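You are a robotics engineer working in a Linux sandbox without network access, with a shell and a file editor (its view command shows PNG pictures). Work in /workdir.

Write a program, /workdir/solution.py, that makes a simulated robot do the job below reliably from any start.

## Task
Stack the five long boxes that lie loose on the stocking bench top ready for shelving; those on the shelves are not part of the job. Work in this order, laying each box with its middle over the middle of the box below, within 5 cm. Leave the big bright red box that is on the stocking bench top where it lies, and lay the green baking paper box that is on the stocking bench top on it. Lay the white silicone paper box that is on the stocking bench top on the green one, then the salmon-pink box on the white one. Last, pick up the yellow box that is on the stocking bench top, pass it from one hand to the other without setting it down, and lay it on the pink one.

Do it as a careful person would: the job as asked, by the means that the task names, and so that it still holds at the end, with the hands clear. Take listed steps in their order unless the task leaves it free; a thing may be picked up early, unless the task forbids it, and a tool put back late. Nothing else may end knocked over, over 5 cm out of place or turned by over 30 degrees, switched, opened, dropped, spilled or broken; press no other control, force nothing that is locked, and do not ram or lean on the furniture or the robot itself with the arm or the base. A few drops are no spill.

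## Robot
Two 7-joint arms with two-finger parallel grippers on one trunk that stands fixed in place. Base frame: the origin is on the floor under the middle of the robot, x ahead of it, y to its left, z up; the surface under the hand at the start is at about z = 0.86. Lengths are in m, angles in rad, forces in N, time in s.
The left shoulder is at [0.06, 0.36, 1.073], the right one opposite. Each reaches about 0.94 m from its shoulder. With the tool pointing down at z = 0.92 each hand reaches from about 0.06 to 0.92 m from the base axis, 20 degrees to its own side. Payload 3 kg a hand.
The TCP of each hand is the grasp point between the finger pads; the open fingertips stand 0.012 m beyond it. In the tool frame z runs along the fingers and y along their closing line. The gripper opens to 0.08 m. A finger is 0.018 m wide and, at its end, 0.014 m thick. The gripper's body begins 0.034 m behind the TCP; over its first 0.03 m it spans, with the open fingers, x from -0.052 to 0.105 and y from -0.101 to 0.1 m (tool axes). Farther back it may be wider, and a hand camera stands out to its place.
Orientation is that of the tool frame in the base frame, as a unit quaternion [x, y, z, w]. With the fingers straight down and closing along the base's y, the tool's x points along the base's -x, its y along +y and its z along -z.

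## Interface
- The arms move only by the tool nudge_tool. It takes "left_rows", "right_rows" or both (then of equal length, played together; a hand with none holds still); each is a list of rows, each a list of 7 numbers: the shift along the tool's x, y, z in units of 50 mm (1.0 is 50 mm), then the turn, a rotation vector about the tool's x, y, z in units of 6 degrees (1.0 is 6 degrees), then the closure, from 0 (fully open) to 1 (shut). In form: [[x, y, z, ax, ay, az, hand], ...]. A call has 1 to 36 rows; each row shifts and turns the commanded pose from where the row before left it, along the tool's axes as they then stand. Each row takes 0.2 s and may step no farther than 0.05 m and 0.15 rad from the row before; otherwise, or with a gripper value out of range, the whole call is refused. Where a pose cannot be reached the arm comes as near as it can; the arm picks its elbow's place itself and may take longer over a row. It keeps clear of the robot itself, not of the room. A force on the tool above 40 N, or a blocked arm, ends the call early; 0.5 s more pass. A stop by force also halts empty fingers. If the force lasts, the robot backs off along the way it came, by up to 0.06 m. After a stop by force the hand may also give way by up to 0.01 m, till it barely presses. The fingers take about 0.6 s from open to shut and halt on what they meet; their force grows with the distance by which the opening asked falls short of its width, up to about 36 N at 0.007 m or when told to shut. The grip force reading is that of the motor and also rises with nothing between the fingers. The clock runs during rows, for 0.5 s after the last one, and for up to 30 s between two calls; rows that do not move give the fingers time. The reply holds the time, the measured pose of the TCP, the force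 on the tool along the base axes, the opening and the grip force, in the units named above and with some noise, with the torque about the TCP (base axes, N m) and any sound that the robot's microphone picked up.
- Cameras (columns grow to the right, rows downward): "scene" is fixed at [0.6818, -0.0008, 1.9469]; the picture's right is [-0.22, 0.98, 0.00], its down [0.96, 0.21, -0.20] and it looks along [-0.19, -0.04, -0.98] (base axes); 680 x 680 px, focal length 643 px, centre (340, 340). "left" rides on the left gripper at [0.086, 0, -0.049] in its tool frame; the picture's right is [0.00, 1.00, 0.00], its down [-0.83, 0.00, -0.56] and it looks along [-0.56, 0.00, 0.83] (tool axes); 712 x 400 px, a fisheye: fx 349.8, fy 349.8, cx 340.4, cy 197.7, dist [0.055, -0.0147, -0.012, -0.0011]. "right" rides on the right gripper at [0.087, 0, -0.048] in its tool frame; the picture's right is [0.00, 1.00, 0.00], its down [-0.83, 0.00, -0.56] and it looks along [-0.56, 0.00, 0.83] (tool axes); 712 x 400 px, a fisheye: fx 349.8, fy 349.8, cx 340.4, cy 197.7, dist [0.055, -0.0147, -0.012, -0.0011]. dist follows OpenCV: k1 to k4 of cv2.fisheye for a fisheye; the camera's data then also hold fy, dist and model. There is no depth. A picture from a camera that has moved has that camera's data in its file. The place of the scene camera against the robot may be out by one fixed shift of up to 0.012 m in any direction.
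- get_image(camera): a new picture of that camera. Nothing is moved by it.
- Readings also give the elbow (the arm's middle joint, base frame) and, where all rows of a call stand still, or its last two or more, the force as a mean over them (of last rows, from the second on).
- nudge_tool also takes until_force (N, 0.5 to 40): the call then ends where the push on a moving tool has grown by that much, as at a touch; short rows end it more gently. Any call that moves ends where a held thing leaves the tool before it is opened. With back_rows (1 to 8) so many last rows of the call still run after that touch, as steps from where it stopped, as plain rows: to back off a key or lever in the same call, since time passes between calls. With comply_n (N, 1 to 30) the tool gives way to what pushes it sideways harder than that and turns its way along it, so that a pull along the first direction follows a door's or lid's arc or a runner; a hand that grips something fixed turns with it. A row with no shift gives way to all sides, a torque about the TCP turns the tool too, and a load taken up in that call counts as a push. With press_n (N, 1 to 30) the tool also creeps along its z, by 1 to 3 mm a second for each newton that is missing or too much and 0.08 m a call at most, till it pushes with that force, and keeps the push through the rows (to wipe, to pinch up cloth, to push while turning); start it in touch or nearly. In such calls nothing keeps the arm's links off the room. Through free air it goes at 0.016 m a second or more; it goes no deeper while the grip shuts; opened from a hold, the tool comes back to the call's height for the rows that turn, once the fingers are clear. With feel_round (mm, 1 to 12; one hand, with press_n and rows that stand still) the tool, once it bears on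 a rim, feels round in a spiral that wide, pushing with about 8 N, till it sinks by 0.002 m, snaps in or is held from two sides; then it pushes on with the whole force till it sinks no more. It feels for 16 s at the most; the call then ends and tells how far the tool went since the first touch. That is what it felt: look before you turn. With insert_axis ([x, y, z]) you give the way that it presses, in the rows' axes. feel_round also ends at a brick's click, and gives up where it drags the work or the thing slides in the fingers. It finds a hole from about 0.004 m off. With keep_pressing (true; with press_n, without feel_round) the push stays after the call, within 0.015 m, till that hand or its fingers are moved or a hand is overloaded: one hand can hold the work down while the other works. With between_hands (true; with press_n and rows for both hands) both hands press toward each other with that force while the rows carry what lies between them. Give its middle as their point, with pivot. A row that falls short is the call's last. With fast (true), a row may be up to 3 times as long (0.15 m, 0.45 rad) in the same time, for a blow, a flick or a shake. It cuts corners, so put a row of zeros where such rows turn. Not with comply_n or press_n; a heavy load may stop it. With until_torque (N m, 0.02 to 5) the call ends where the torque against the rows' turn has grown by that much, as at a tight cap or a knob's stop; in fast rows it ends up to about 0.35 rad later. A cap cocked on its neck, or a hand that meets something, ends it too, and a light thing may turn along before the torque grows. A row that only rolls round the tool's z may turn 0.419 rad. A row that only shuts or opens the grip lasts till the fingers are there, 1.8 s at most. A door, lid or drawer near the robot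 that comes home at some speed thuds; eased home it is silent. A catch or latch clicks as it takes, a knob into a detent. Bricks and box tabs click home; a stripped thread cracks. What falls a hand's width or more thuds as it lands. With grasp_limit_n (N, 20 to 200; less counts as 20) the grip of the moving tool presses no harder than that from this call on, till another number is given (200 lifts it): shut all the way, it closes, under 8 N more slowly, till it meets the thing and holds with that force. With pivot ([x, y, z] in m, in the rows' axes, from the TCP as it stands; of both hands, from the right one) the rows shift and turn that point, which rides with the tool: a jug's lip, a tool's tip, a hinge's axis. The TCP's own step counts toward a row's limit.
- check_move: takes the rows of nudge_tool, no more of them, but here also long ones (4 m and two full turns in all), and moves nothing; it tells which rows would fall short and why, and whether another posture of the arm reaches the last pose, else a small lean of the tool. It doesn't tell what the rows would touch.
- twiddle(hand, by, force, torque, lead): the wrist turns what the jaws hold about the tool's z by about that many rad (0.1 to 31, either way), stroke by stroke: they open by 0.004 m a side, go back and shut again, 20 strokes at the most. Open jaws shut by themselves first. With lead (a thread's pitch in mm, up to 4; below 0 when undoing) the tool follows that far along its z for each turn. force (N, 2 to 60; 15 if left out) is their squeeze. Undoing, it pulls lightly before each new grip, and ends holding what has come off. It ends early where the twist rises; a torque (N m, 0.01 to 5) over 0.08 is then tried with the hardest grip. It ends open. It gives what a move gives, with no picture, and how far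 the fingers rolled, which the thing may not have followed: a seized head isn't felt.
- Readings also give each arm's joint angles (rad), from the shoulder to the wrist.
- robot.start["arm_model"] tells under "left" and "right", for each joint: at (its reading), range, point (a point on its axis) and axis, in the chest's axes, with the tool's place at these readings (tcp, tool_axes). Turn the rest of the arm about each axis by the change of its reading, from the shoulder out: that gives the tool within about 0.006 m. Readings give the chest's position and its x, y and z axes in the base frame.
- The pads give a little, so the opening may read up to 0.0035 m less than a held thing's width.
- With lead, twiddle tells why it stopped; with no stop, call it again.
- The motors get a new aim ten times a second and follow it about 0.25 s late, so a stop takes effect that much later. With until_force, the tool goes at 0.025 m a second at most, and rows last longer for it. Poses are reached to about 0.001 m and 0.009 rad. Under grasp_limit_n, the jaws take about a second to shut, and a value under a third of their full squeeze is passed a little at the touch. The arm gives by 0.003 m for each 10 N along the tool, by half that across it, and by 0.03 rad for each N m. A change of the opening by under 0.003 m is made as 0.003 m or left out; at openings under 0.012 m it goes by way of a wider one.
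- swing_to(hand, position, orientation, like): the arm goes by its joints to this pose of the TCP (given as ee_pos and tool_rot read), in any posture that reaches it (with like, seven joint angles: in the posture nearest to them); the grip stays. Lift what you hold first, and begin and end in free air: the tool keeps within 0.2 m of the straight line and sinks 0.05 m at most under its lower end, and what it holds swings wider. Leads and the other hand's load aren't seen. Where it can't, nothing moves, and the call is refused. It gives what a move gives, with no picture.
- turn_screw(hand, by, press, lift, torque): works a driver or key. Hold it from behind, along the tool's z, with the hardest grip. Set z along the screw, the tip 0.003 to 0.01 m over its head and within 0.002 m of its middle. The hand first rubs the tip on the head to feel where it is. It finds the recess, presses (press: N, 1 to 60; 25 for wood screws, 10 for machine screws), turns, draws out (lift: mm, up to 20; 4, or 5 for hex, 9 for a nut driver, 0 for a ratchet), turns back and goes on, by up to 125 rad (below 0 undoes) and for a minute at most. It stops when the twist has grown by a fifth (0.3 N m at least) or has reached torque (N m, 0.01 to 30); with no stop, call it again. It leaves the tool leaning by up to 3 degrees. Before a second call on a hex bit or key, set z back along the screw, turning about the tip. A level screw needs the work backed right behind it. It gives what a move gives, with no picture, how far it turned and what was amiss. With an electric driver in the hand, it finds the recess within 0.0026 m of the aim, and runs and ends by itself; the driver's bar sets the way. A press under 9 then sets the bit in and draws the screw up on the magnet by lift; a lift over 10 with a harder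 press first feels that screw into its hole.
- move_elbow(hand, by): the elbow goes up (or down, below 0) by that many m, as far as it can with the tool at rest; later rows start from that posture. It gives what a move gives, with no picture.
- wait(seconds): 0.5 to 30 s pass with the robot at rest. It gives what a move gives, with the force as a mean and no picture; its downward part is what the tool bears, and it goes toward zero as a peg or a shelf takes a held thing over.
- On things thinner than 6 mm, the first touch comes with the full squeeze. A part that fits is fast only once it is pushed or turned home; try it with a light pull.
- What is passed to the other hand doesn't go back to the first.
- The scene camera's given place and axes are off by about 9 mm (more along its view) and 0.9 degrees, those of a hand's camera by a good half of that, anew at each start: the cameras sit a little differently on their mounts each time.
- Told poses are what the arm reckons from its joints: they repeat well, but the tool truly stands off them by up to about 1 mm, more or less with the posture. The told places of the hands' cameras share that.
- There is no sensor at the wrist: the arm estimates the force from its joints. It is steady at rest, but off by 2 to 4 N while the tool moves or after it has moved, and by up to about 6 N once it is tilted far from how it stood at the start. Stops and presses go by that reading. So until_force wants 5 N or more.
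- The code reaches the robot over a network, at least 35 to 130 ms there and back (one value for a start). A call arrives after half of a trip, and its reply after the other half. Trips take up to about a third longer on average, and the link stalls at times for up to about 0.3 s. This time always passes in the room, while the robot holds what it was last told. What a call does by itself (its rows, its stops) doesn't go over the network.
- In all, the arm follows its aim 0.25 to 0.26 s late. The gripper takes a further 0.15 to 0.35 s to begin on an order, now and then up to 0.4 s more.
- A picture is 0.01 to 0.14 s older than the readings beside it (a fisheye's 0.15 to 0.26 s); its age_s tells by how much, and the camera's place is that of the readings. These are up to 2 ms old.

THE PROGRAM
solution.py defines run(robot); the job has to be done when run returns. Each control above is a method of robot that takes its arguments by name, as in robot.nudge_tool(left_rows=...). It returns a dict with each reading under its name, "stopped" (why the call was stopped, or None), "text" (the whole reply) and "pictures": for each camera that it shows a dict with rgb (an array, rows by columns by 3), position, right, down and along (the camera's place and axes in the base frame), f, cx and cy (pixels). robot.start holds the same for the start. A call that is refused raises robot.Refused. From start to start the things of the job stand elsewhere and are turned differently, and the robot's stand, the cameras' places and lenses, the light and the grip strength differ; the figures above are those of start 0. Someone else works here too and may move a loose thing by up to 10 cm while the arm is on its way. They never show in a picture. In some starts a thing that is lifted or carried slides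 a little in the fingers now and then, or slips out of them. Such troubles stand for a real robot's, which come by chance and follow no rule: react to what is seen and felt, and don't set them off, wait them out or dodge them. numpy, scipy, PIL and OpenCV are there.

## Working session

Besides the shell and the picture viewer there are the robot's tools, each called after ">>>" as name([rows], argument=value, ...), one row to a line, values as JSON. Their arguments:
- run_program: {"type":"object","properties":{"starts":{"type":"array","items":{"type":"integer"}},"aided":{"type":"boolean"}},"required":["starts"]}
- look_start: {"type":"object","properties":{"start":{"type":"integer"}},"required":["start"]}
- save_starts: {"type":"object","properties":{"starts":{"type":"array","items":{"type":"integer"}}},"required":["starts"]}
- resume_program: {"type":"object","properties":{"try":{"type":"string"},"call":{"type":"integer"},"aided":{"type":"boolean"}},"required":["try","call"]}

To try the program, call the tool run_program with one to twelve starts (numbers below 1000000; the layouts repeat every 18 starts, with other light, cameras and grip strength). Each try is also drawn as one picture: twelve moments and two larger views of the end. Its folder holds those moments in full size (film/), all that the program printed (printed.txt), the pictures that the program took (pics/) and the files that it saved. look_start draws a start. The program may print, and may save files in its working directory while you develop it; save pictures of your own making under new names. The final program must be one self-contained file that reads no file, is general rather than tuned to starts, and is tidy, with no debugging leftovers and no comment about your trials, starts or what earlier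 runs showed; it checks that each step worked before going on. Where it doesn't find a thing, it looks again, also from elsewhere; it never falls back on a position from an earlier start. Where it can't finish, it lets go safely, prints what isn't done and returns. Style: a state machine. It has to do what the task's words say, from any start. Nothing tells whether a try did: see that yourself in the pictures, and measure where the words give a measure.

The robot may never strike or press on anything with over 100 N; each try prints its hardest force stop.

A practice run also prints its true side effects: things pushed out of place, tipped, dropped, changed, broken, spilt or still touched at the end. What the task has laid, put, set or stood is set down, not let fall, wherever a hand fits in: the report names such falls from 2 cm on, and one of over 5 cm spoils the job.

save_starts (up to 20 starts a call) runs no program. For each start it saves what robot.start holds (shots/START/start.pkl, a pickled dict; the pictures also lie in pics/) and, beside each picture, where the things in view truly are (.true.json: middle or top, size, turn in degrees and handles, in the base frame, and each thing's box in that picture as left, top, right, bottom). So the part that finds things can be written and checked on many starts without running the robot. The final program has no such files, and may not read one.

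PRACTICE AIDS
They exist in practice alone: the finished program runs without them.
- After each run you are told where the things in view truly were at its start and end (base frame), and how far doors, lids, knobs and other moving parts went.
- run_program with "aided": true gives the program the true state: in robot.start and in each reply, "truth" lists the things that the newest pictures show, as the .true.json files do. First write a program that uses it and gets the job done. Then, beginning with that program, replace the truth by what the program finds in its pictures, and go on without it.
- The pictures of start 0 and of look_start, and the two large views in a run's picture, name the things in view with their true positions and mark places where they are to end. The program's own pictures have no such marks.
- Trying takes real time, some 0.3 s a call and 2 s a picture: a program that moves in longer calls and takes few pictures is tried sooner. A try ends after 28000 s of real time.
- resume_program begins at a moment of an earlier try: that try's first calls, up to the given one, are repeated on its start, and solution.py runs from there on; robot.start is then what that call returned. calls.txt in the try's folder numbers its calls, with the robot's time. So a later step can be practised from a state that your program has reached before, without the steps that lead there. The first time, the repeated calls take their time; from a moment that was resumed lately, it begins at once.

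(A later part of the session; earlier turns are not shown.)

```bash
cd /workdir; cat src/a_head.py src/b_vision.py
```

```text
"""Stack five long boxes on the stocking bench with a two-armed robot.

The boxes are found by fitting their known shapes to the pictures. A state machine moves one
box at a time, checks each step, and plans the next one from what it sees.
"""
from contextlib import suppress
from dataclasses import dataclass, replace
from enum import Enum, auto
from itertools import product

import cv2
import numpy as np
from scipy.spatial.transform import Rotation

BENCH_Z = 0.86
ORDER = ("red", "green", "white", "pink", "yellow")
SIZES = {  # length, and side of the square end
    "red": (0.370, 0.062),
    "green": (0.360, 0.058),
    "white": (0.345, 0.050),
    "pink": (0.320, 0.055),
    "yellow": (0.315, 0.050),
}
HANDS = {"right": -1, "left": 1}  # the sign of y on the hand's own side
UP = np.array([0.0, 0.0, 1.0])
DEG = np.pi / 180


# ---------------------------------------------------------------- geometry

def turn(vector):
    return Rotation.from_rotvec(vector).as_matrix()


def unit(vector):
    return vector / np.linalg.norm(vector)


def wrap(angle, period=2 * np.pi):
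    return (angle + period / 2) % period - period / 2


def ramp(value, zero, one):
    return np.clip((value - zero) / (one - zero), 0.0, 1.0)


def grid(*ranges):
    """All combinations of the given coordinates, one to a row."""
    return np.stack(np.meshgrid(*ranges, indexing="ij"), -1).reshape(-1, len(ranges))


@dataclass(frozen=True, eq=False)
class Frame:
    """A place and three axes. `a @ b` puts b, given in a's axes, where a is given."""
    centre: np.ndarray
    axes: np.ndarray

    @property
    def yaw(self):
        return np.arctan2(self.axes[1, 0], self.axes[0, 0])

    def world(self, points):
        return self.centre + points @ self.axes.T

    def local(self, points):
        return (points - self.centre) @ self.axes

    def __matmul__(self, other):
        return replace(other, centre=self.world(other.centre), axes=self.axes @ other.axes)

    def inverse(self):
        return Frame(-self.centre @ self.axes, self.axes.T)

    def moved(self, shift):
        return replace(self, centre=self.centre + shift)

    def shifted(self, step):
        """Moved by a shift and a rotation vector, both in its own axes."""
        return replace(self, centre=self.world(np.asarray(step[:3])), axes=self.axes @ turn(step[3:]))

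    def near(self, other, distance, angle):
        return (np.linalg.norm(self.centre - other.centre) < distance
                and Rotation.from_matrix(self.axes.T @ other.axes).magnitude() < angle)


@dataclass(frozen=True, eq=False)
class Box(Frame):
    """A box's middle and its axes: along it, across it and up."""
    name: str

    @classmethod
    def flat(cls, name, xy, yaw, foot=BENCH_Z):
        return cls(np.array([xy[0], xy[1], foot + SIZES[name][1] / 2]), turn(yaw * UP), name)

    @property
    def half(self):
        length, side = SIZES[self.name]
        return np.array([length, side, side]) / 2

    @property
    def slope(self):
        return np.arccos(min(1.0, self.axes[2, 2]))

    @property
    def top(self):
        return self.centre[2] + self.half[2]

    @property
    def foot(self):
        return self.centre[2] - self.half[2]

    def reversed(self):
        return self.shifted([0, 0, 0, 0, 0, np.pi])

    def corners(self):
        return self.world(grid([-1, 1], [-1, 1], [-1, 1]) * self.half)

    def underside(self):
        return self.world(grid(np.linspace(-1, 1, 13), [-1, 0, 1], [-1]) * self.half)

    def beside(self, points):
        """How far the points lie outside the box's outline, seen from above."""
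        flat = (points[..., :2] - self.centre[:2]) @ turn(self.yaw * UP)[:2, :2]
        over = np.abs(flat) - self.half[:2]
        return np.linalg.norm(np.maximum(over, 0), axis=-1) + np.minimum(over.max(-1), 0)

    def above(self, points):
        """How far the points lie over the top face."""
        along = np.clip(self.local(points)[..., 0], -self.half[0], self.half[0])
        return points[..., 2] - self.top - along * self.axes[2, 0]

    def hides(self, eye, points, margin):
        """Which of the points the box, grown by the margin, hides from the eye."""
        start = self.local(eye)
        rays = self.local(points) - start + 1e-9
        low, high = (-self.half - margin - start) / rays, (self.half + margin - start) / rays
        enter, leave = np.minimum(low, high).max(-1), np.maximum(low, high).min(-1)
        return (enter < leave) & (enter < 1) & (leave > 0)

    def carrying(self, name):
        """Where that box belongs on this one."""
        return Box.flat(name, self.centre, self.yaw, self.top)

    def bears(self, other):
        """Whether the other box rests on this one, in any way."""
        return other.centre[2] > self.centre[2] + 0.012 and self.beside(other.underside()).min() < -0.005

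    def bears_squarely(self, other):
        along, across, _ = self.local(other.centre)
        return (abs(other.foot - self.top) < 0.012 and other.slope < 4 * DEG and abs(along) < 0.03
                and abs(across) < 0.014 and abs(wrap(other.yaw - self.yaw, np.pi)) < 10 * DEG)


class Setback(Exception):
    """A step did not work out."""


# ---------------------------------------------------------------- seeing

# How far a box may be from its guess: along, across, up, roll, pitch, yaw. Zero holds it fixed.
LYING = np.array([0.02, 0.02, 0.0, 0.0, 0.0, 5 * DEG])
LEVEL = np.array([0.02, 0.02, 0.015, 0.0, 0.0, 5 * DEG])
ANYHOW = np.array([0.02, 0.02, 0.02, 0.0, 5 * DEG, 5 * DEG])
HELD = np.array([0.02, 0.005, 0.01, 0.0, 5 * DEG, 1.5 * DEG])
# How far a camera may be from its told place and axes.
SCENE_MOUNT = np.array([0.012, 0.012, 0.018, 0.9 * DEG, 0.9 * DEG, 0.9 * DEG])
HAND_MOUNT = np.array([0.004, 0.004, 0.006, 0.5 * DEG, 0.5 * DEG, 0.5 * DEG])
# The mix of red, green and blue in which a box's outline stands out.
EDGE_MIX = {"red": (1, -1, 0), "green": (-0.5, 1, -0.5), "white": (-0.3, 0, 1.3),
            "pink": (1, -1, 0), "yellow": (0.3, 0.7, -1)}


def sample(image, pixels):
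    """The image's values at pixel coordinates, which come in an array of any shape."""
    flat = pixels.reshape(-1, 2).astype(np.float32) - 0.5
    padded = np.zeros((-(-max(len(flat), 1) // 1000) * 1000, 2), np.float32)
    padded[:len(flat)] = flat
    values = cv2.remap(image, padded.reshape(-1, 1000, 2), None, cv2.INTER_LINEAR,
                       borderMode=cv2.BORDER_REPLICATE)
    values = values.reshape(-1, *image.shape[2:])[:len(flat)]
    return values.reshape(pixels.shape[:-1] + image.shape[2:])


class Camera:
    """What is learnt about a camera: its error of place and axes, and the bench's colour in it."""

    def __init__(self, name):
        self.slack = SCENE_MOUNT if name == "scene" else HAND_MOUNT
        self.error = np.zeros(6)
        self.bench = None


class View:
    """One picture, with the balls that stand for the robot's parts as they were at the time."""

    def __init__(self, camera, picture, balls):
        self.camera, self.lens, self.balls = camera, picture, balls
        self.told = Frame(np.asarray(picture["position"]),
                          np.column_stack([picture["right"], picture["down"], picture["along"]]))
        rgb = np.asarray(picture["rgb"], np.float32)
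        self.size = np.array(rgb.shape[1::-1])
        smooth = cv2.GaussianBlur(rgb, (0, 0), 1.2)
        self._learn_bench(smooth)
        self.rgb = cv2.GaussianBlur(rgb, (0, 0), 0.7) / camera.bench
        self.tone = np.log((smooth + 8) / (camera.bench + 8))

    def _learn_bench(self, image):
        """Take the commonest pale colour in the bench's plane as the bench's own."""
        points = grid(np.arange(0.45, 0.87, 0.012), np.arange(-0.55, 0.5, 0.012), [BENCH_Z])
        colours = sample(image, self.project(points[self.shows(points)]))
        pale = colours[(colours.min(1) > 0.65 * colours.max(1)) & (colours.max(1) > 90)]
        if len(pale) > 150 and len(pale) > 0.35 * len(colours):
            self.camera.bench = np.median(pale, 0)
        elif self.camera.bench is None:
            self.camera.bench = np.percentile(image.reshape(-1, 3), 70, axis=0)

    def frame(self):
        true = self.told.shifted(self.camera.error)
        return true.centre, true.axes

    def project(self, points):
        eye, axes = self.frame()
        rays = (points - eye) @ axes
        lens = self.lens
        if lens.get("model") == "fisheye":
            radius = np.hypot(rays[..., 0], rays[..., 1]) + 1e-12
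            angle = np.minimum(np.arctan2(radius, rays[..., 2]), 1.3)
            scale = angle * np.polyval([*lens["dist"][::-1], 1], angle ** 2) / radius
        else:
            scale = 1 / np.maximum(rays[..., 2], 1e-6)
        focal = [lens["f"], lens.get("fy", lens["f"])]
        return rays[..., :2] * scale[..., None] * focal + [lens["cx"], lens["cy"]]

    def shows(self, points, boxes=()):
        """Which of the points are in the picture, hidden neither by the robot nor by the boxes."""
        eye, axes = self.frame()
        pixels = self.project(points)
        far = np.linalg.norm(points - eye, axis=-1)
        rays = (points - eye) / far[..., None]
        seen = ((pixels > 3) & (pixels < self.size - 3)).all(-1) & (rays @ axes[:, 2] > 0.5)
        for *centre, radius in self.balls:
            depth = rays @ (centre - eye)
            off = np.sum((centre - eye) ** 2) - depth ** 2
            seen &= ~((off < radius ** 2) & (depth > 0) & (depth - radius < far))
        for box in boxes:
            seen &= ~box.hides(eye, points, 0.004)
        return seen

    def likeness(self, name, points):
        """How much the picture at the points looks like that box, or like the bench: 0 to 1."""
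        red, green, blue = np.moveaxis(sample(self.tone, self.project(points)), -1, 0)
        warm, lemon = red - green, green - blue
        hue, strength = np.arctan2(lemon, warm) / DEG, np.hypot(warm, lemon)
        if name == "red":
            return ramp(warm, 0.04, 0.14) * ramp(hue, 26, 16) * ramp(red, -0.45, -0.25)
        if name == "pink":
            return (ramp(warm, 0.03, 0.09) * ramp(warm, 0.85, 0.6) * ramp(red, -0.25, -0.05)
                    * ramp(warm / (strength + 1e-6), 0.15, 0.3))
        if name == "green":
            return ramp(-warm, 0.04, 0.12) * ramp(lemon, 0.0, 0.06)
        if name == "yellow":
            return ramp(lemon, 0.03, 0.12) * ramp(np.abs(hue - 80), 24, 17) * ramp(red, -0.45, -0.25)
        if name == "white":
            return ramp(blue, 0.0, 0.18) * ramp(blue - red, 0.01, 0.06) * ramp(strength, 0.25, 0.17)
        if name == "card":
            return ramp(strength, 0.18, 0.28) * ramp(np.abs(hue - 62), 16, 10) * ramp(red, -0.05, -0.15)
        if name == "glare":
            return ramp(green, 0.1, 0.2) * ramp(strength, 0.25, 0.17)
        return ramp(strength, 0.13, 0.08) * ramp(green, -0.5, -0.35) * ramp(blue - red, 0.07, 0.04)

    def colour_share(self, box, others=()):
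        """The share of the box's top face that shows its colour; None if too little can be judged."""
        face = box.world(grid(np.linspace(-0.95, 0.95, 30), np.linspace(-0.7, 0.7, 5), [1]) * box.half)
        seen = face[self.shows(face, others)]
        like = self.likeness(box.name, seen)
        judged = np.sum(like + (1 - like) * (1 - self.likeness("glare", seen)))
        return like.sum() / judged if judged > 0.2 * len(face) else None


def search(view, guess, radius, swing, others=(), count=1):
    """The best matches for a box at the guess's height, within a radius and a turn of the guess.

    Each comes with a score: the share of its top face that shows its colour, less what speaks
    against it. Glare, white print and the shade of a higher box speak neither for nor against.
    """
    cell = 0.004 if radius < 0.3 else 0.005
    pad = int(0.24 / cell)
    steps = np.arange(-int(radius / cell) - pad, int(radius / cell) + pad + 1) * cell
    points = grid(guess.centre[0] + steps, guess.centre[1] + steps, [guess.top])
    seen = view.shows(points, others)
    like, unlike = np.zeros((2, len(points)), np.float32)
    like[seen] = view.likeness(guess.name, points[seen])
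    unlike[seen] = (1 - like[seen]) * (1 - view.likeness("glare", points[seen]))
    for other in others:
        if other.top > guess.top + 0.02:
            unlike[other.beside(points) < 0.04] = 0
    like, unlike = like.reshape(len(steps), -1), unlike.reshape(len(steps), -1)
    eye = view.frame()[0]

    def patch(corners):
        mask = np.zeros((2 * pad + 1, 2 * pad + 1), np.uint8)
        pixels = ((corners[:, :2] - guess.centre[:2]) / cell + pad)[:, ::-1]
        cv2.fillConvexPoly(mask, cv2.convexHull(np.int32(pixels * 16)), 1, shift=4)
        return mask

    def grown(mask, cells):
        return cv2.dilate(mask, np.ones((2 * cells + 1, 2 * cells + 1), np.uint8)).astype(np.float32)

    yaws = guess.yaw + np.linspace(-swing, swing, 2 * round(swing / (3 * DEG)) + 1)
    scores = []
    for yaw in yaws:
        corners = Box.flat(guess.name, guess.centre, yaw, guess.foot).corners()
        outline = patch(eye + (corners - eye) * ((eye[2] - guess.top) / (eye[2] - corners[:, 2:])))
        face, ring = grown(patch(corners), 0), grown(outline, 5) - grown(outline, 1)
        scores.append((cv2.matchTemplate(like, face - 2.0 * ring, cv2.TM_CCORR)
                       - cv2.matchTemplate(unlike, 0.6 * face, cv2.TM_CCORR)) / face.sum())
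    scores = np.reshape(scores, (len(yaws), -1))
    best_yaws, scores = yaws[scores.argmax(0)], scores.max(0)
    places = guess.centre[:2] + grid(steps[pad:-pad], steps[pad:-pad])
    scores -= 0.03 * np.linalg.norm(places - guess.centre[:2], axis=1) / radius
    matches = []
    for _ in range(count):
        best = scores.argmax()
        matches.append((Box.flat(guess.name, places[best], best_yaws[best], guess.foot), float(scores[best])))
        scores[matches[-1][0].beside(places) < 0.02] = -np.inf
    return matches


@dataclass
class Outline:
    """Points of a box's edges (in its own axes) and where one view shows them."""
    view: View
    name: str
    points: np.ndarray
    pixels: np.ndarray
    normals: np.ndarray  # outward, scaled so that a misfit of 1 is as large as the noise
    sought: np.ndarray  # all the points that were looked for

    def misfit(self, box):
        return np.sum((self.view.project(box.world(self.points)) - self.pixels) * self.normals, -1)


def edge_points(view, box, others):
    """Points on the box's visible outline: their pixels, outward normals, pixels per metre and noise.

    The white box's sides are as grey as the bench, so the rim of its top face stands in. A face
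    that is seen at a grazing angle may not show its colour, so the outline lies anywhere on it.
    """
    half = box.half
    eye = box.local(view.frame()[0])
    rows = []
    for (along, first, second), a, b in product(((0, 1, 2), (1, 0, 2), (2, 0, 1)), (-1, 1), (-1, 1)):
        heights = a * eye[first] - half[first], b * eye[second] - half[second]
        on_top = second == 2 and b == 1 and heights[1] > 0
        if not (on_top if box.name == "white" else (heights[0] > 0) != (heights[1] > 0)):
            continue
        across, sign, height = (first, a, heights[1]) if heights[1] > 0 else (second, b, heights[0])
        edge = np.zeros((int(half[along] / 0.0035), 3))
        edge[:, along] = np.linspace(-1, 1, len(edge)) * (half[along] - 0.007)
        edge[:, first], edge[:, second] = a * half[first], b * half[second]
        slant = height / np.linalg.norm(edge - eye, axis=1)
        grazing = (slant < 0.15) & (across == 2)
        edge[grazing, across] = 0.0
        rows += [[*point, *np.eye(3)[along], *(sign * np.eye(3)[across]), blur]
                 for point, blur in zip(edge, grazing * slant * half[across])]
    rows = np.reshape(rows, (-1, 10))
    points, tangents, outwards, blurs = np.hsplit(rows[view.shows(box.world(rows[:, :3]), others)], (3, 6, 9))
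    pixels = view.project(box.world(points))
    tangent = view.project(box.world(points + 1e-4 * tangents)) - pixels
    normals = tangent[:, ::-1] * [1, -1] / np.linalg.norm(tangent, axis=1, keepdims=True)
    outward = view.project(box.world(points + 1e-4 * outwards)) - pixels
    normals *= np.sign(np.sum(normals * outward, 1))[:, None]
    scale = view.lens["f"] / np.linalg.norm(points - eye, axis=1)
    return points, pixels, normals, scale, 0.6 + (0.0003 + 0.6 * blurs[:, 0]) * scale


def trace(view, box, reach, others=()):
    """Look for the box's outline in the view, up to `reach` metres from where it should be."""
    points, pixels, normals, scale, noise = edge_points(view, box, others)
    step = np.clip(reach * scale / 12, 0.25, 4.0)
    offsets = np.arange(-13, 14) * step[:, None]
    spread = np.maximum(step, 1.0)[:, None, None]
    image = view.rgb @ np.float32(EDGE_MIX[box.name])
    centres = pixels[:, None] + offsets[..., None] * normals[:, None]
    drop = np.zeros(offsets.shape)
    for sideways, depth in product((-1.5, 0, 1.5), (0.7, 1.7)):
        line = centres + sideways * (normals[:, ::-1] * [1, -1])[:, None]
        across = depth * spread * normals[:, None]
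        drop += (sample(image, line - across) - sample(image, line + across)) / 6
    rows, peak = np.arange(len(points)), drop[:, 1:-1].argmax(1) + 1
    before, at, after = drop[rows, peak - 1], drop[rows, peak], drop[rows, peak + 1]
    shift = offsets[rows, peak] + step * (after - before) / np.maximum(4 * at - 2 * before - 2 * after, 1e-6)
    found = (at > 0.05) & (at >= before) & (at >= after)
    pixels = pixels + shift[:, None] * normals
    normals = normals / noise[:, None]
    return Outline(view, box.name, points[found], pixels[found], normals[found], points)


def adjust(guesses, outlines, slack, cameras=(), start=None, tolerance=1.0):
    """The boxes that fit the outlines best; the given cameras' errors are fitted with them."""
    names = list(guesses)
    sigma = np.concatenate([slack] * len(names) + [camera.slack for camera in cameras])

    def unpack(x):
        parts = (x * sigma).reshape(-1, 6)
        for camera, error in zip(cameras, parts[len(names):]):
            camera.error = error
        return {name: guesses[name].shifted(part) for name, part in zip(names, parts)}

    def misfits(x):
        boxes = unpack(x)
        return np.concatenate([outline.misfit(boxes[outline.name]) for outline in outlines])

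    x = np.zeros(len(sigma)) if start is None else start
    for widening in (16, 8, 4, 2, 1, 1) if start is None else (2, 1, 1):
        misfit = misfits(x)
        slopes = np.zeros((len(misfit), len(x)))
        for i in np.flatnonzero(sigma):
            slopes[:, i] = (misfits(x + 1e-3 * np.eye(len(x))[i]) - misfit) / 1e-3
        weights = 0.3 / (1 + (misfit / (tolerance * widening)) ** 2) / tolerance ** 2
        x = x - np.linalg.solve(slopes.T * weights @ slopes + np.eye(len(x)), slopes.T * weights @ misfit + x)
    return unpack(x), x


@dataclass
class Fit:
    """A box fitted to pictures, and how well they bear it out."""
    box: Box
    outlines: list
    sides: int      # points of the long edges that were found where the box puts them
    ends: int       # the same for the edges of its ends
    support: float  # the share of such points among those looked for, the ends weighing more


def fit(guess, views, slack, others=(), reaches=(0.010, 0.005, 0.003)):
    """Fit a box to its outline in the views, starting from a guess."""
    box, x = guess, np.zeros(6)
    for reach in reaches:
        outlines = [trace(view, box, reach, others) for view in views]
        boxes, x = adjust({guess.name: guess}, outlines, slack, start=x, tolerance=reach / 0.003)
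        box = boxes[guess.name]

    def tally(points):
        on_end = np.abs(points[:, 0]) > box.half[0] - 1e-6
        return np.array([np.sum(~on_end), np.sum(on_end)])

    found, sought = np.zeros((2, 2), int)
    for outline in outlines:
        found += tally(outline.points[np.abs(outline.misfit(box)) < 2.2])
        sought += tally(outline.sought)
    return Fit(box, outlines, *found, found @ [1, 4] / max(1, sought @ [1, 4]))


def find(view, guess, radius, swing, slack, others=()):
    """Search a view for a box and fit it. Returns the fit and its merit, or None and 0."""
    best, best_merit = None, 0.0
    for match, score in search(view, guess, radius, swing, others, 3 if radius > 0.3 else 1):
        if score > 0.15:
            found = fit(match, [view], slack, others)
            for along in (-0.016, 0.016) if found.support < 0.9 else ():
                slid = fit(match.shifted([along, 0, 0, 0, 0, 0]), [view], slack, others)
                if slid.support > found.support + 0.05 and slid.ends > found.ends:
                    found = slid
            merit = score * found.support ** 2
            if found.support > 0.5 and found.sides > 30 and merit > best_merit:
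                best, best_merit = found, merit
    return best, best_merit


def fit_held(guess, tcp, view):
    """How a held box has sunk and tipped in the fingers, from the picture of that hand's camera."""
    image = view.rgb @ np.float32(EDGE_MIX[guess.name])

    def slid(aside, sink, tip):
        hinge = Frame(tcp, guess.axes)
        return hinge.shifted([0, aside, -sink, 0, tip, 0]) @ hinge.inverse() @ guess

    def merit(move):
        """The share of the outline that is borne out; of two that are alike, the smaller move wins."""
        _, pixels, normals, scale, _ = edge_points(view, slid(*move), ())
        across = 0.0015 * scale[:, None] * normals
        drop = sample(image, pixels - across) - sample(image, pixels + across)
        return np.clip(drop / 0.1, -0.4, 1).sum() / (len(drop) + 6) - 6 * abs(move[1]) - 0.5 * abs(move[2])

    moves = product((-0.0025, 0, 0.0025), np.arange(-0.006, 0.022, 0.003), np.arange(-14, 15, 2) * DEG)
    return fit(slid(*max(moves, key=merit)), [view], HELD, reaches=(0.002, 0.0015))


CARTON_TOP = BENCH_Z + 0.175  # the tips of an open carton's flaps
CARTON_OVERHANG = 0.05        # how far those stand out over its walls


class Bench:
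    """A map of the bench top: where it is bare, and where other things than the boxes stand."""
    CELL = 0.005
    XS, YS = np.arange(0.15, 1.2, CELL), np.arange(-0.95, 0.9, CELL)

    def __init__(self, view, boxes):
        self.eye = view.frame()[0]
        points = grid(self.XS, self.YS, [BENCH_Z])
        seen = self._image(view.shows(points))
        plain = view.likeness("bench", points) > 0.5
        pale = plain | (view.likeness("glare", points) > 0.5) | (view.likeness("white", points) > 0.5)
        boxed = self._image(np.any([box.hides(self.eye, points, 0.018) for box in boxes], axis=0))
        bare = self._opened(self._image(plain) & seen)
        top = self._extent(bare | boxed, seen)
        free = top & (1 - self._opened(1 - (bare | boxed)))
        clutter = self._opened(self._image(~pale) & seen & top & (1 - boxed))
        self.to_edge, self.to_taken, self.to_clutter = map(self._distances, (top, free, 1 - clutter))
        rim, foot = (self._cardboard(view, boxes, height, top) for height in (CARTON_TOP, BENCH_Z))
        self.carton = self._bounds(view, rim & (self._distances(1 - foot) < CARTON_OVERHANG))

    def _image(self, mask):
        return np.uint8(mask).reshape(len(self.XS), -1)

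    @staticmethod
    def _opened(mask):
        return cv2.morphologyEx(mask, cv2.MORPH_OPEN, np.ones((3, 3), np.uint8))

    def _distances(self, mask):
        """How far each cell of the mask is from the nearest one outside it."""
        return np.minimum(cv2.distanceTransform(np.uint8(mask), cv2.DIST_L2, 5) * self.CELL, 1.0)

    def _extent(self, bench, seen):
        """All that lies beyond the bench's near edge and its right end."""
        votes = np.where(seen, 2.0 * bench - 1, -0.2)[self.XS < 0.8][:, self.YS < 0.3]
        totals = votes[::-1, ::-1].cumsum(0).cumsum(1)[::-1, ::-1]
        near, right = np.unravel_index(totals.argmax(), totals.shape)
        top = np.zeros_like(seen)
        top[max(near, 1):, max(right, 1):] = 1
        return top

    def _cardboard(self, view, boxes, height, top):
        """The outline of the largest thing of brown card, as it shows in the plane at that height."""
        points = grid(self.XS, self.YS, [height])
        brown = (view.likeness("card", points) > 0.5) & view.shows(points)
        for box in boxes:
            brown &= ~box.hides(self.eye, self._on_bench(points), 0.008)
        brown = cv2.morphologyEx(self._opened(self._image(brown) & top), cv2.MORPH_CLOSE, np.ones((3, 3), np.uint8))
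        filled = np.zeros_like(brown)
        contours = cv2.findContours(brown, cv2.RETR_EXTERNAL, cv2.CHAIN_APPROX_SIMPLE)[0]
        for contour in sorted(contours, key=cv2.contourArea)[-1:]:
            cv2.fillConvexPoly(filled, cv2.convexHull(contour), 1)
        return filled

    def _bounds(self, view, carton):
        """The carton's near side and its two ends. An end that is out of view is taken to be far off."""
        rows, columns = np.nonzero(carton)
        if not len(rows):
            return self.XS[-1], 0.0, 0.0
        near, ends = self.XS[rows.min()], self.YS[[columns.min(), columns.max()]]
        past_ends = np.array([[near + 0.015, y, CARTON_TOP] for y in ends + [-0.025, 0.025]])
        return near, *(ends + ~view.shows(past_ends) * [-0.15, 0.35])

    def _on_bench(self, points):
        """Where the camera's rays through the points meet the bench."""
        return self.eye + (points - self.eye) * ((self.eye[2] - BENCH_Z) / (self.eye[2] - points[..., 2:]))

    def _read(self, distances, points):
        return sample(distances, (points[..., 1::-1] - [self.YS[0], self.XS[0]]) / self.CELL + 0.5)

    def inland(self, points):
        """How far the points are from the edge of the bench."""
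        return self._read(self.to_edge, points)

    def room(self, points):
        """How far the bench is bare around the points, the five boxes apart."""
        return self._read(self.to_taken, points)

    def cluttered(self, points):
        """Which of the points may lie in one of the other things on the bench."""
        return self._read(self.to_clutter, self._on_bench(points)) < 0.008

    def off_carton(self, points):
        """The least distance by which the points pass beside or over the open carton."""
        near, right, left = self.carton
        x, y, z = points.T
        return np.max([near - x, right - y, y - left, z - CARTON_TOP], axis=0).min()
```

```bash
cd /workdir; cat src/c_body.py
```

```text
# ---------------------------------------------------------------- the robot's body

FULL_OPENING = 0.08
GRIP_LIMIT = 20    # N; the cartons give way under a harder grip
ARM_LENGTH = 0.719   # from the shoulder to the wrist
WRIST_OFFSET = 0.088  # from the wrist to the tool's z axis
HAND_LENGTH = 0.207  # from there to the TCP
DOWN = np.diag([1.0, -1.0, -1.0])


def other_hand(hand):
    return "left" if hand == "right" else "right"


def shoulder(hand):
    return np.array([0.06, HANDS[hand] * 0.36, 1.073])


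def upright_tool(position, yaw):
    return Frame(np.array(position, float), turn(yaw * UP) @ DOWN)


def parking(hand):
    """Out of the scene camera's way, with the hand's camera looking across the bench."""
    return upright_tool([0.37, HANDS[hand] * 0.58, 1.2], HANDS[hand] * 90 * DEG)


def reach_left(hand, tool):
    """How much farther the arm could stretch."""
    x, y, z = tool.local(shoulder(hand))
    return ARM_LENGTH - np.hypot(np.hypot(x, y) - WRIST_OFFSET, z + HAND_LENGTH)


def within_reach(hand, tool, spare=0.008):
    """The pose, drawn level towards the shoulder as far as need be."""
    for _ in range(3):
        inward = unit((shoulder(hand) - tool.centre) * [1, 1, 0])
        tool = tool.moved(inward * max(0.0, spare - reach_left(hand, tool)))
    return tool


def wrist_twist(hand, tool):
    """The tool's yaw at which the last joint is in the middle of its range, and the turn from it."""
    x, y, _ = tool.centre - shoulder(hand)
    middle = np.arctan2(y, x) + HANDS[hand] * 135 * DEG
    return middle, wrap(tool.yaw - middle)


def hand_points(hand, tool, opening):
    """Points on the undersides of the fingers, the gripper, its camera, the wrist and the forearm."""
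    fingers = [[x, side * (opening / 2 + thickness), z] for x, side, (thickness, z) in
               product((-0.01, 0.01), (-1, 1), ((0, 0.012), (0.014, 0.012), (0.02, -0.012), (0.027, -0.03)))]
    body = grid([-0.03, 0.03], np.linspace(-0.102, 0.102, 9), [-0.034])
    fittings = [[x, y, z] for (x, z), y in product(((-0.052, -0.047), (0.07, -0.04), (0.105, -0.04)), (-0.016, 0.016))]
    wrist = tool.world(WRIST_OFFSET * unit(tool.local(shoulder(hand)) * [1, 1, 0]) - [0, 0, HAND_LENGTH])
    back = unit((shoulder(hand) - wrist) * [1, 1, 0])
    rise = np.clip(0.06 + 2.5 * reach_left(hand, tool), 0.06, 0.45)
    along, aside = np.hsplit(grid(np.arange(-0.05, 0.27, 0.05), [-0.08, -0.04, 0, 0.04, 0.08, 0.12]), 2)
    arm = wrist + along * back + aside * HANDS[hand] * np.cross(UP, back) + (rise * np.maximum(along, 0) - 0.075) * UP
    return np.vstack([tool.world(np.vstack([fingers, body, fittings])), arm])


def clearance(points, boxes):
    """The least distance by which the points pass beside or over the boxes."""
    return min((np.maximum(box.beside(points), box.above(points)).min() for box in boxes), default=1.0)


def joint_frames(model, readings, hand):
    """A point on each joint's axis, and the axis, in the base frame."""
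    axes, origin = np.array(readings["chest axes"]).T, np.array(readings["chest position"])
    frames = []
    for angle, rest, point, axis in zip(readings[f"{hand}_joint angles"], model["at"], model["point"], model["axis"]):
        frames.append((origin + axes @ point, axes @ axis))
        axes = axes @ turn((angle - rest) * np.array(axis))
        origin = frames[-1][0] - axes @ point
    return frames


def pose_numbers(hand, tool):
    """Place, yaw and lean. The yaw is unwrapped so that no straight blend passes the joint's stop."""
    yaw = sum(wrist_twist(hand, tool))
    lean = Rotation.from_matrix(upright_tool(tool.centre, yaw).axes.T @ tool.axes).as_rotvec()
    return np.r_[tool.centre, yaw, lean]


def numbers_pose(numbers):
    return upright_tool(numbers[:3], numbers[3]).shifted([0, 0, 0, *numbers[4:]])


def still_rows(*closures):
    return [[0.0] * 6 + [closure] for closure in closures]


class Arms:
    """The robot's controls, by poses instead of rows."""

    def __init__(self, robot):
        self.robot = robot
        self.readings = robot.start
        self.models = robot.start["arm_model"]
        self.cameras = {name: Camera(name) for name in ("scene", *HANDS)}
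        self.aims = {hand: self.tool(hand) for hand in HANDS}
        self.closure = dict.fromkeys(HANDS, 0.0)

    def tool(self, hand):
        return Frame(np.array(self.readings[f"{hand}_ee_pos"]),
                     Rotation.from_quat(self.readings[f"{hand}_tool_rot"]).as_matrix())

    def opening(self, hand):
        return self.readings[f"{hand}_gripper_width"]

    def holds(self, hand, name):
        return (self.readings[f"{hand}_grasp_force"] > 6
                and abs(self.opening(hand) - SIZES[name][1] + 0.001) < 0.007)

    def look(self, camera):
        return self.view(camera, self.robot.get_image(camera=camera))

    def view(self, camera, reply):
        return View(self.cameras[camera], reply["pictures"][camera], self._balls(camera))

    def _balls(self, camera):
        """Balls (x, y, z, radius) that cover the parts of the robot that the camera may see."""
        balls = []

        def limb(start, end, radius):
            count = int(np.linalg.norm(end - start) / (0.6 * radius)) + 2
            balls.extend([*centre, radius] for centre in np.linspace(start, end, count))

        for hand, side in HANDS.items():
            tool, finger = self.tool(hand), self.opening(hand) / 2 + 0.008
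            parts = [([0, y * finger, 0.003], [0, y * (finger + 0.01), -0.035], 0.016) for y in (-1, 1)]
            if hand != camera:
                parts += [([0, -0.08, -0.065], [0, 0.08, -0.065], 0.045),
                          ([-0.035, 0, -0.05], [0.095, 0, -0.055], 0.028),
                          ([0, 0, -0.11], [0, 0, -0.26], 0.062),
                          ([0, 0, -0.13], [0, side * 0.06, -0.13], 0.05)]
                frames = joint_frames(self.models[hand], self.readings, hand)
                elbow, (wrist, hinge) = frames[3][0], frames[5]
                bulge = -side * 0.075 * hinge
                limb(shoulder(hand), elbow, 0.10)
                limb(elbow, (elbow + wrist) / 2, 0.09)
                limb((elbow + wrist + bulge) / 2, wrist + bulge, 0.075)
                limb(wrist + bulge, wrist, 0.07)
                limb(wrist, tool.world(np.array([0, 0, -HAND_LENGTH])), 0.07)
            for start, end, radius in parts:
                limb(*tool.world(np.array([start, end])), radius)
        return np.array(balls)

    def _nudge(self, rows_by_hand, **options):
        rows = {f"{hand}_rows": rows for hand, rows in rows_by_hand.items()}
        try:
            self.readings = self.robot.nudge_tool(**rows, grasp_limit_n=GRIP_LIMIT, **options)
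        except self.robot.Refused as refusal:
            raise Setback(f"a move was refused: {refusal}") from refusal
        return self.readings["stopped"]

    def set_opening(self, hand, opening):
        self.closure[hand] = 1 - opening / FULL_OPENING
        for _ in range(3):
            self._nudge({hand: still_rows(self.closure[hand], self.closure[hand])})
            if abs(self.opening(hand) - opening) < 0.004 or (not opening and self.readings[f"{hand}_grasp_force"] > 10):
                break

    def swap_grips(self, giver, taker):
        """Shut one hand, and open the other as soon as that is done: a carton is crushed by both grips."""
        self.closure.update({giver: 0.0, taker: 1.0})
        self._nudge({giver: still_rows(1.0, 0.0), taker: still_rows(1.0, 1.0)})

    def follow(self, hand, poses, step=0.045, **options):
        """Move through the poses, starting and ending gently. Returns why it stopped, or None."""
        pose = self.aims[hand]
        numbers = np.array([pose_numbers(hand, each) for each in (pose, *poses)])
        legs = np.diff(numbers, axis=0)
        turning = np.abs(legs[:, 3]) + np.linalg.norm(legs[:, 4:], axis=1)
        spans = np.maximum(np.linalg.norm(legs[:, :3], axis=1) / step, turning / (3 * step)) + 1e-6
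        marks = np.r_[0, np.cumsum(spans)]
        count = int(marks[-1]) + 3
        paces = np.minimum(np.minimum(np.arange(1, count + 1), np.arange(count, 0, -1)), 3)
        rows = []
        for mark in np.cumsum(paces) / paces.sum() * marks[-1]:
            after = numbers_pose(np.array([np.interp(mark, marks, column) for column in numbers.T]))
            change = pose.inverse() @ after
            rotation = Rotation.from_matrix(change.axes).as_rotvec()
            rows.append([*map(float, np.r_[change.centre / 0.05, rotation / (6 * DEG)]), self.closure[hand]])
            pose = after
        rows += still_rows(self.closure[hand])
        for first in range(0, len(rows), 36):
            stopped = self._nudge({hand: rows[first:first + 36]}, **options)
            if stopped:
                break
        on_aim = not stopped and self.tool(hand).near(pose, 0.004, 2 * DEG)
        self.aims[hand] = pose if on_aim else self.tool(hand)
        return stopped

    def move(self, hand, poses, step=0.045):
        """Move through the poses in free air."""
        stopped = self.follow(hand, poses, step)
        if not stopped and not self.tool(hand).near(poses[-1], 0.005, 2 * DEG):
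            stopped = self.follow(hand, poses[-1:], step)
        if stopped or not self.tool(hand).near(poses[-1], 0.012, 4 * DEG):
            raise Setback(f"the {hand} hand did not get there: {stopped or 'it fell short'}")

    def ease_to(self, hand, pose):
        """Move slowly to the pose, stopping at a touch. Returns whether the hand got there."""
        for step in (0.005, 0.002):
            if not self.follow(hand, [pose], step, until_force=9):
                break
        return self.tool(hand).near(pose, 0.005, 3 * DEG)

    def touch_down(self, hand, pose):
        """Sink till the hand or its load bears on something. Returns whether that was near the pose."""
        for _ in range(3):
            touched = self.follow(hand, [pose.moved(-0.022 * UP)], 0.003, until_force=6)
            height = self.tool(hand).centre[2] - pose.centre[2]
            if not touched or height < 0.005:
                break
        return bool(touched) and height < 0.02
```

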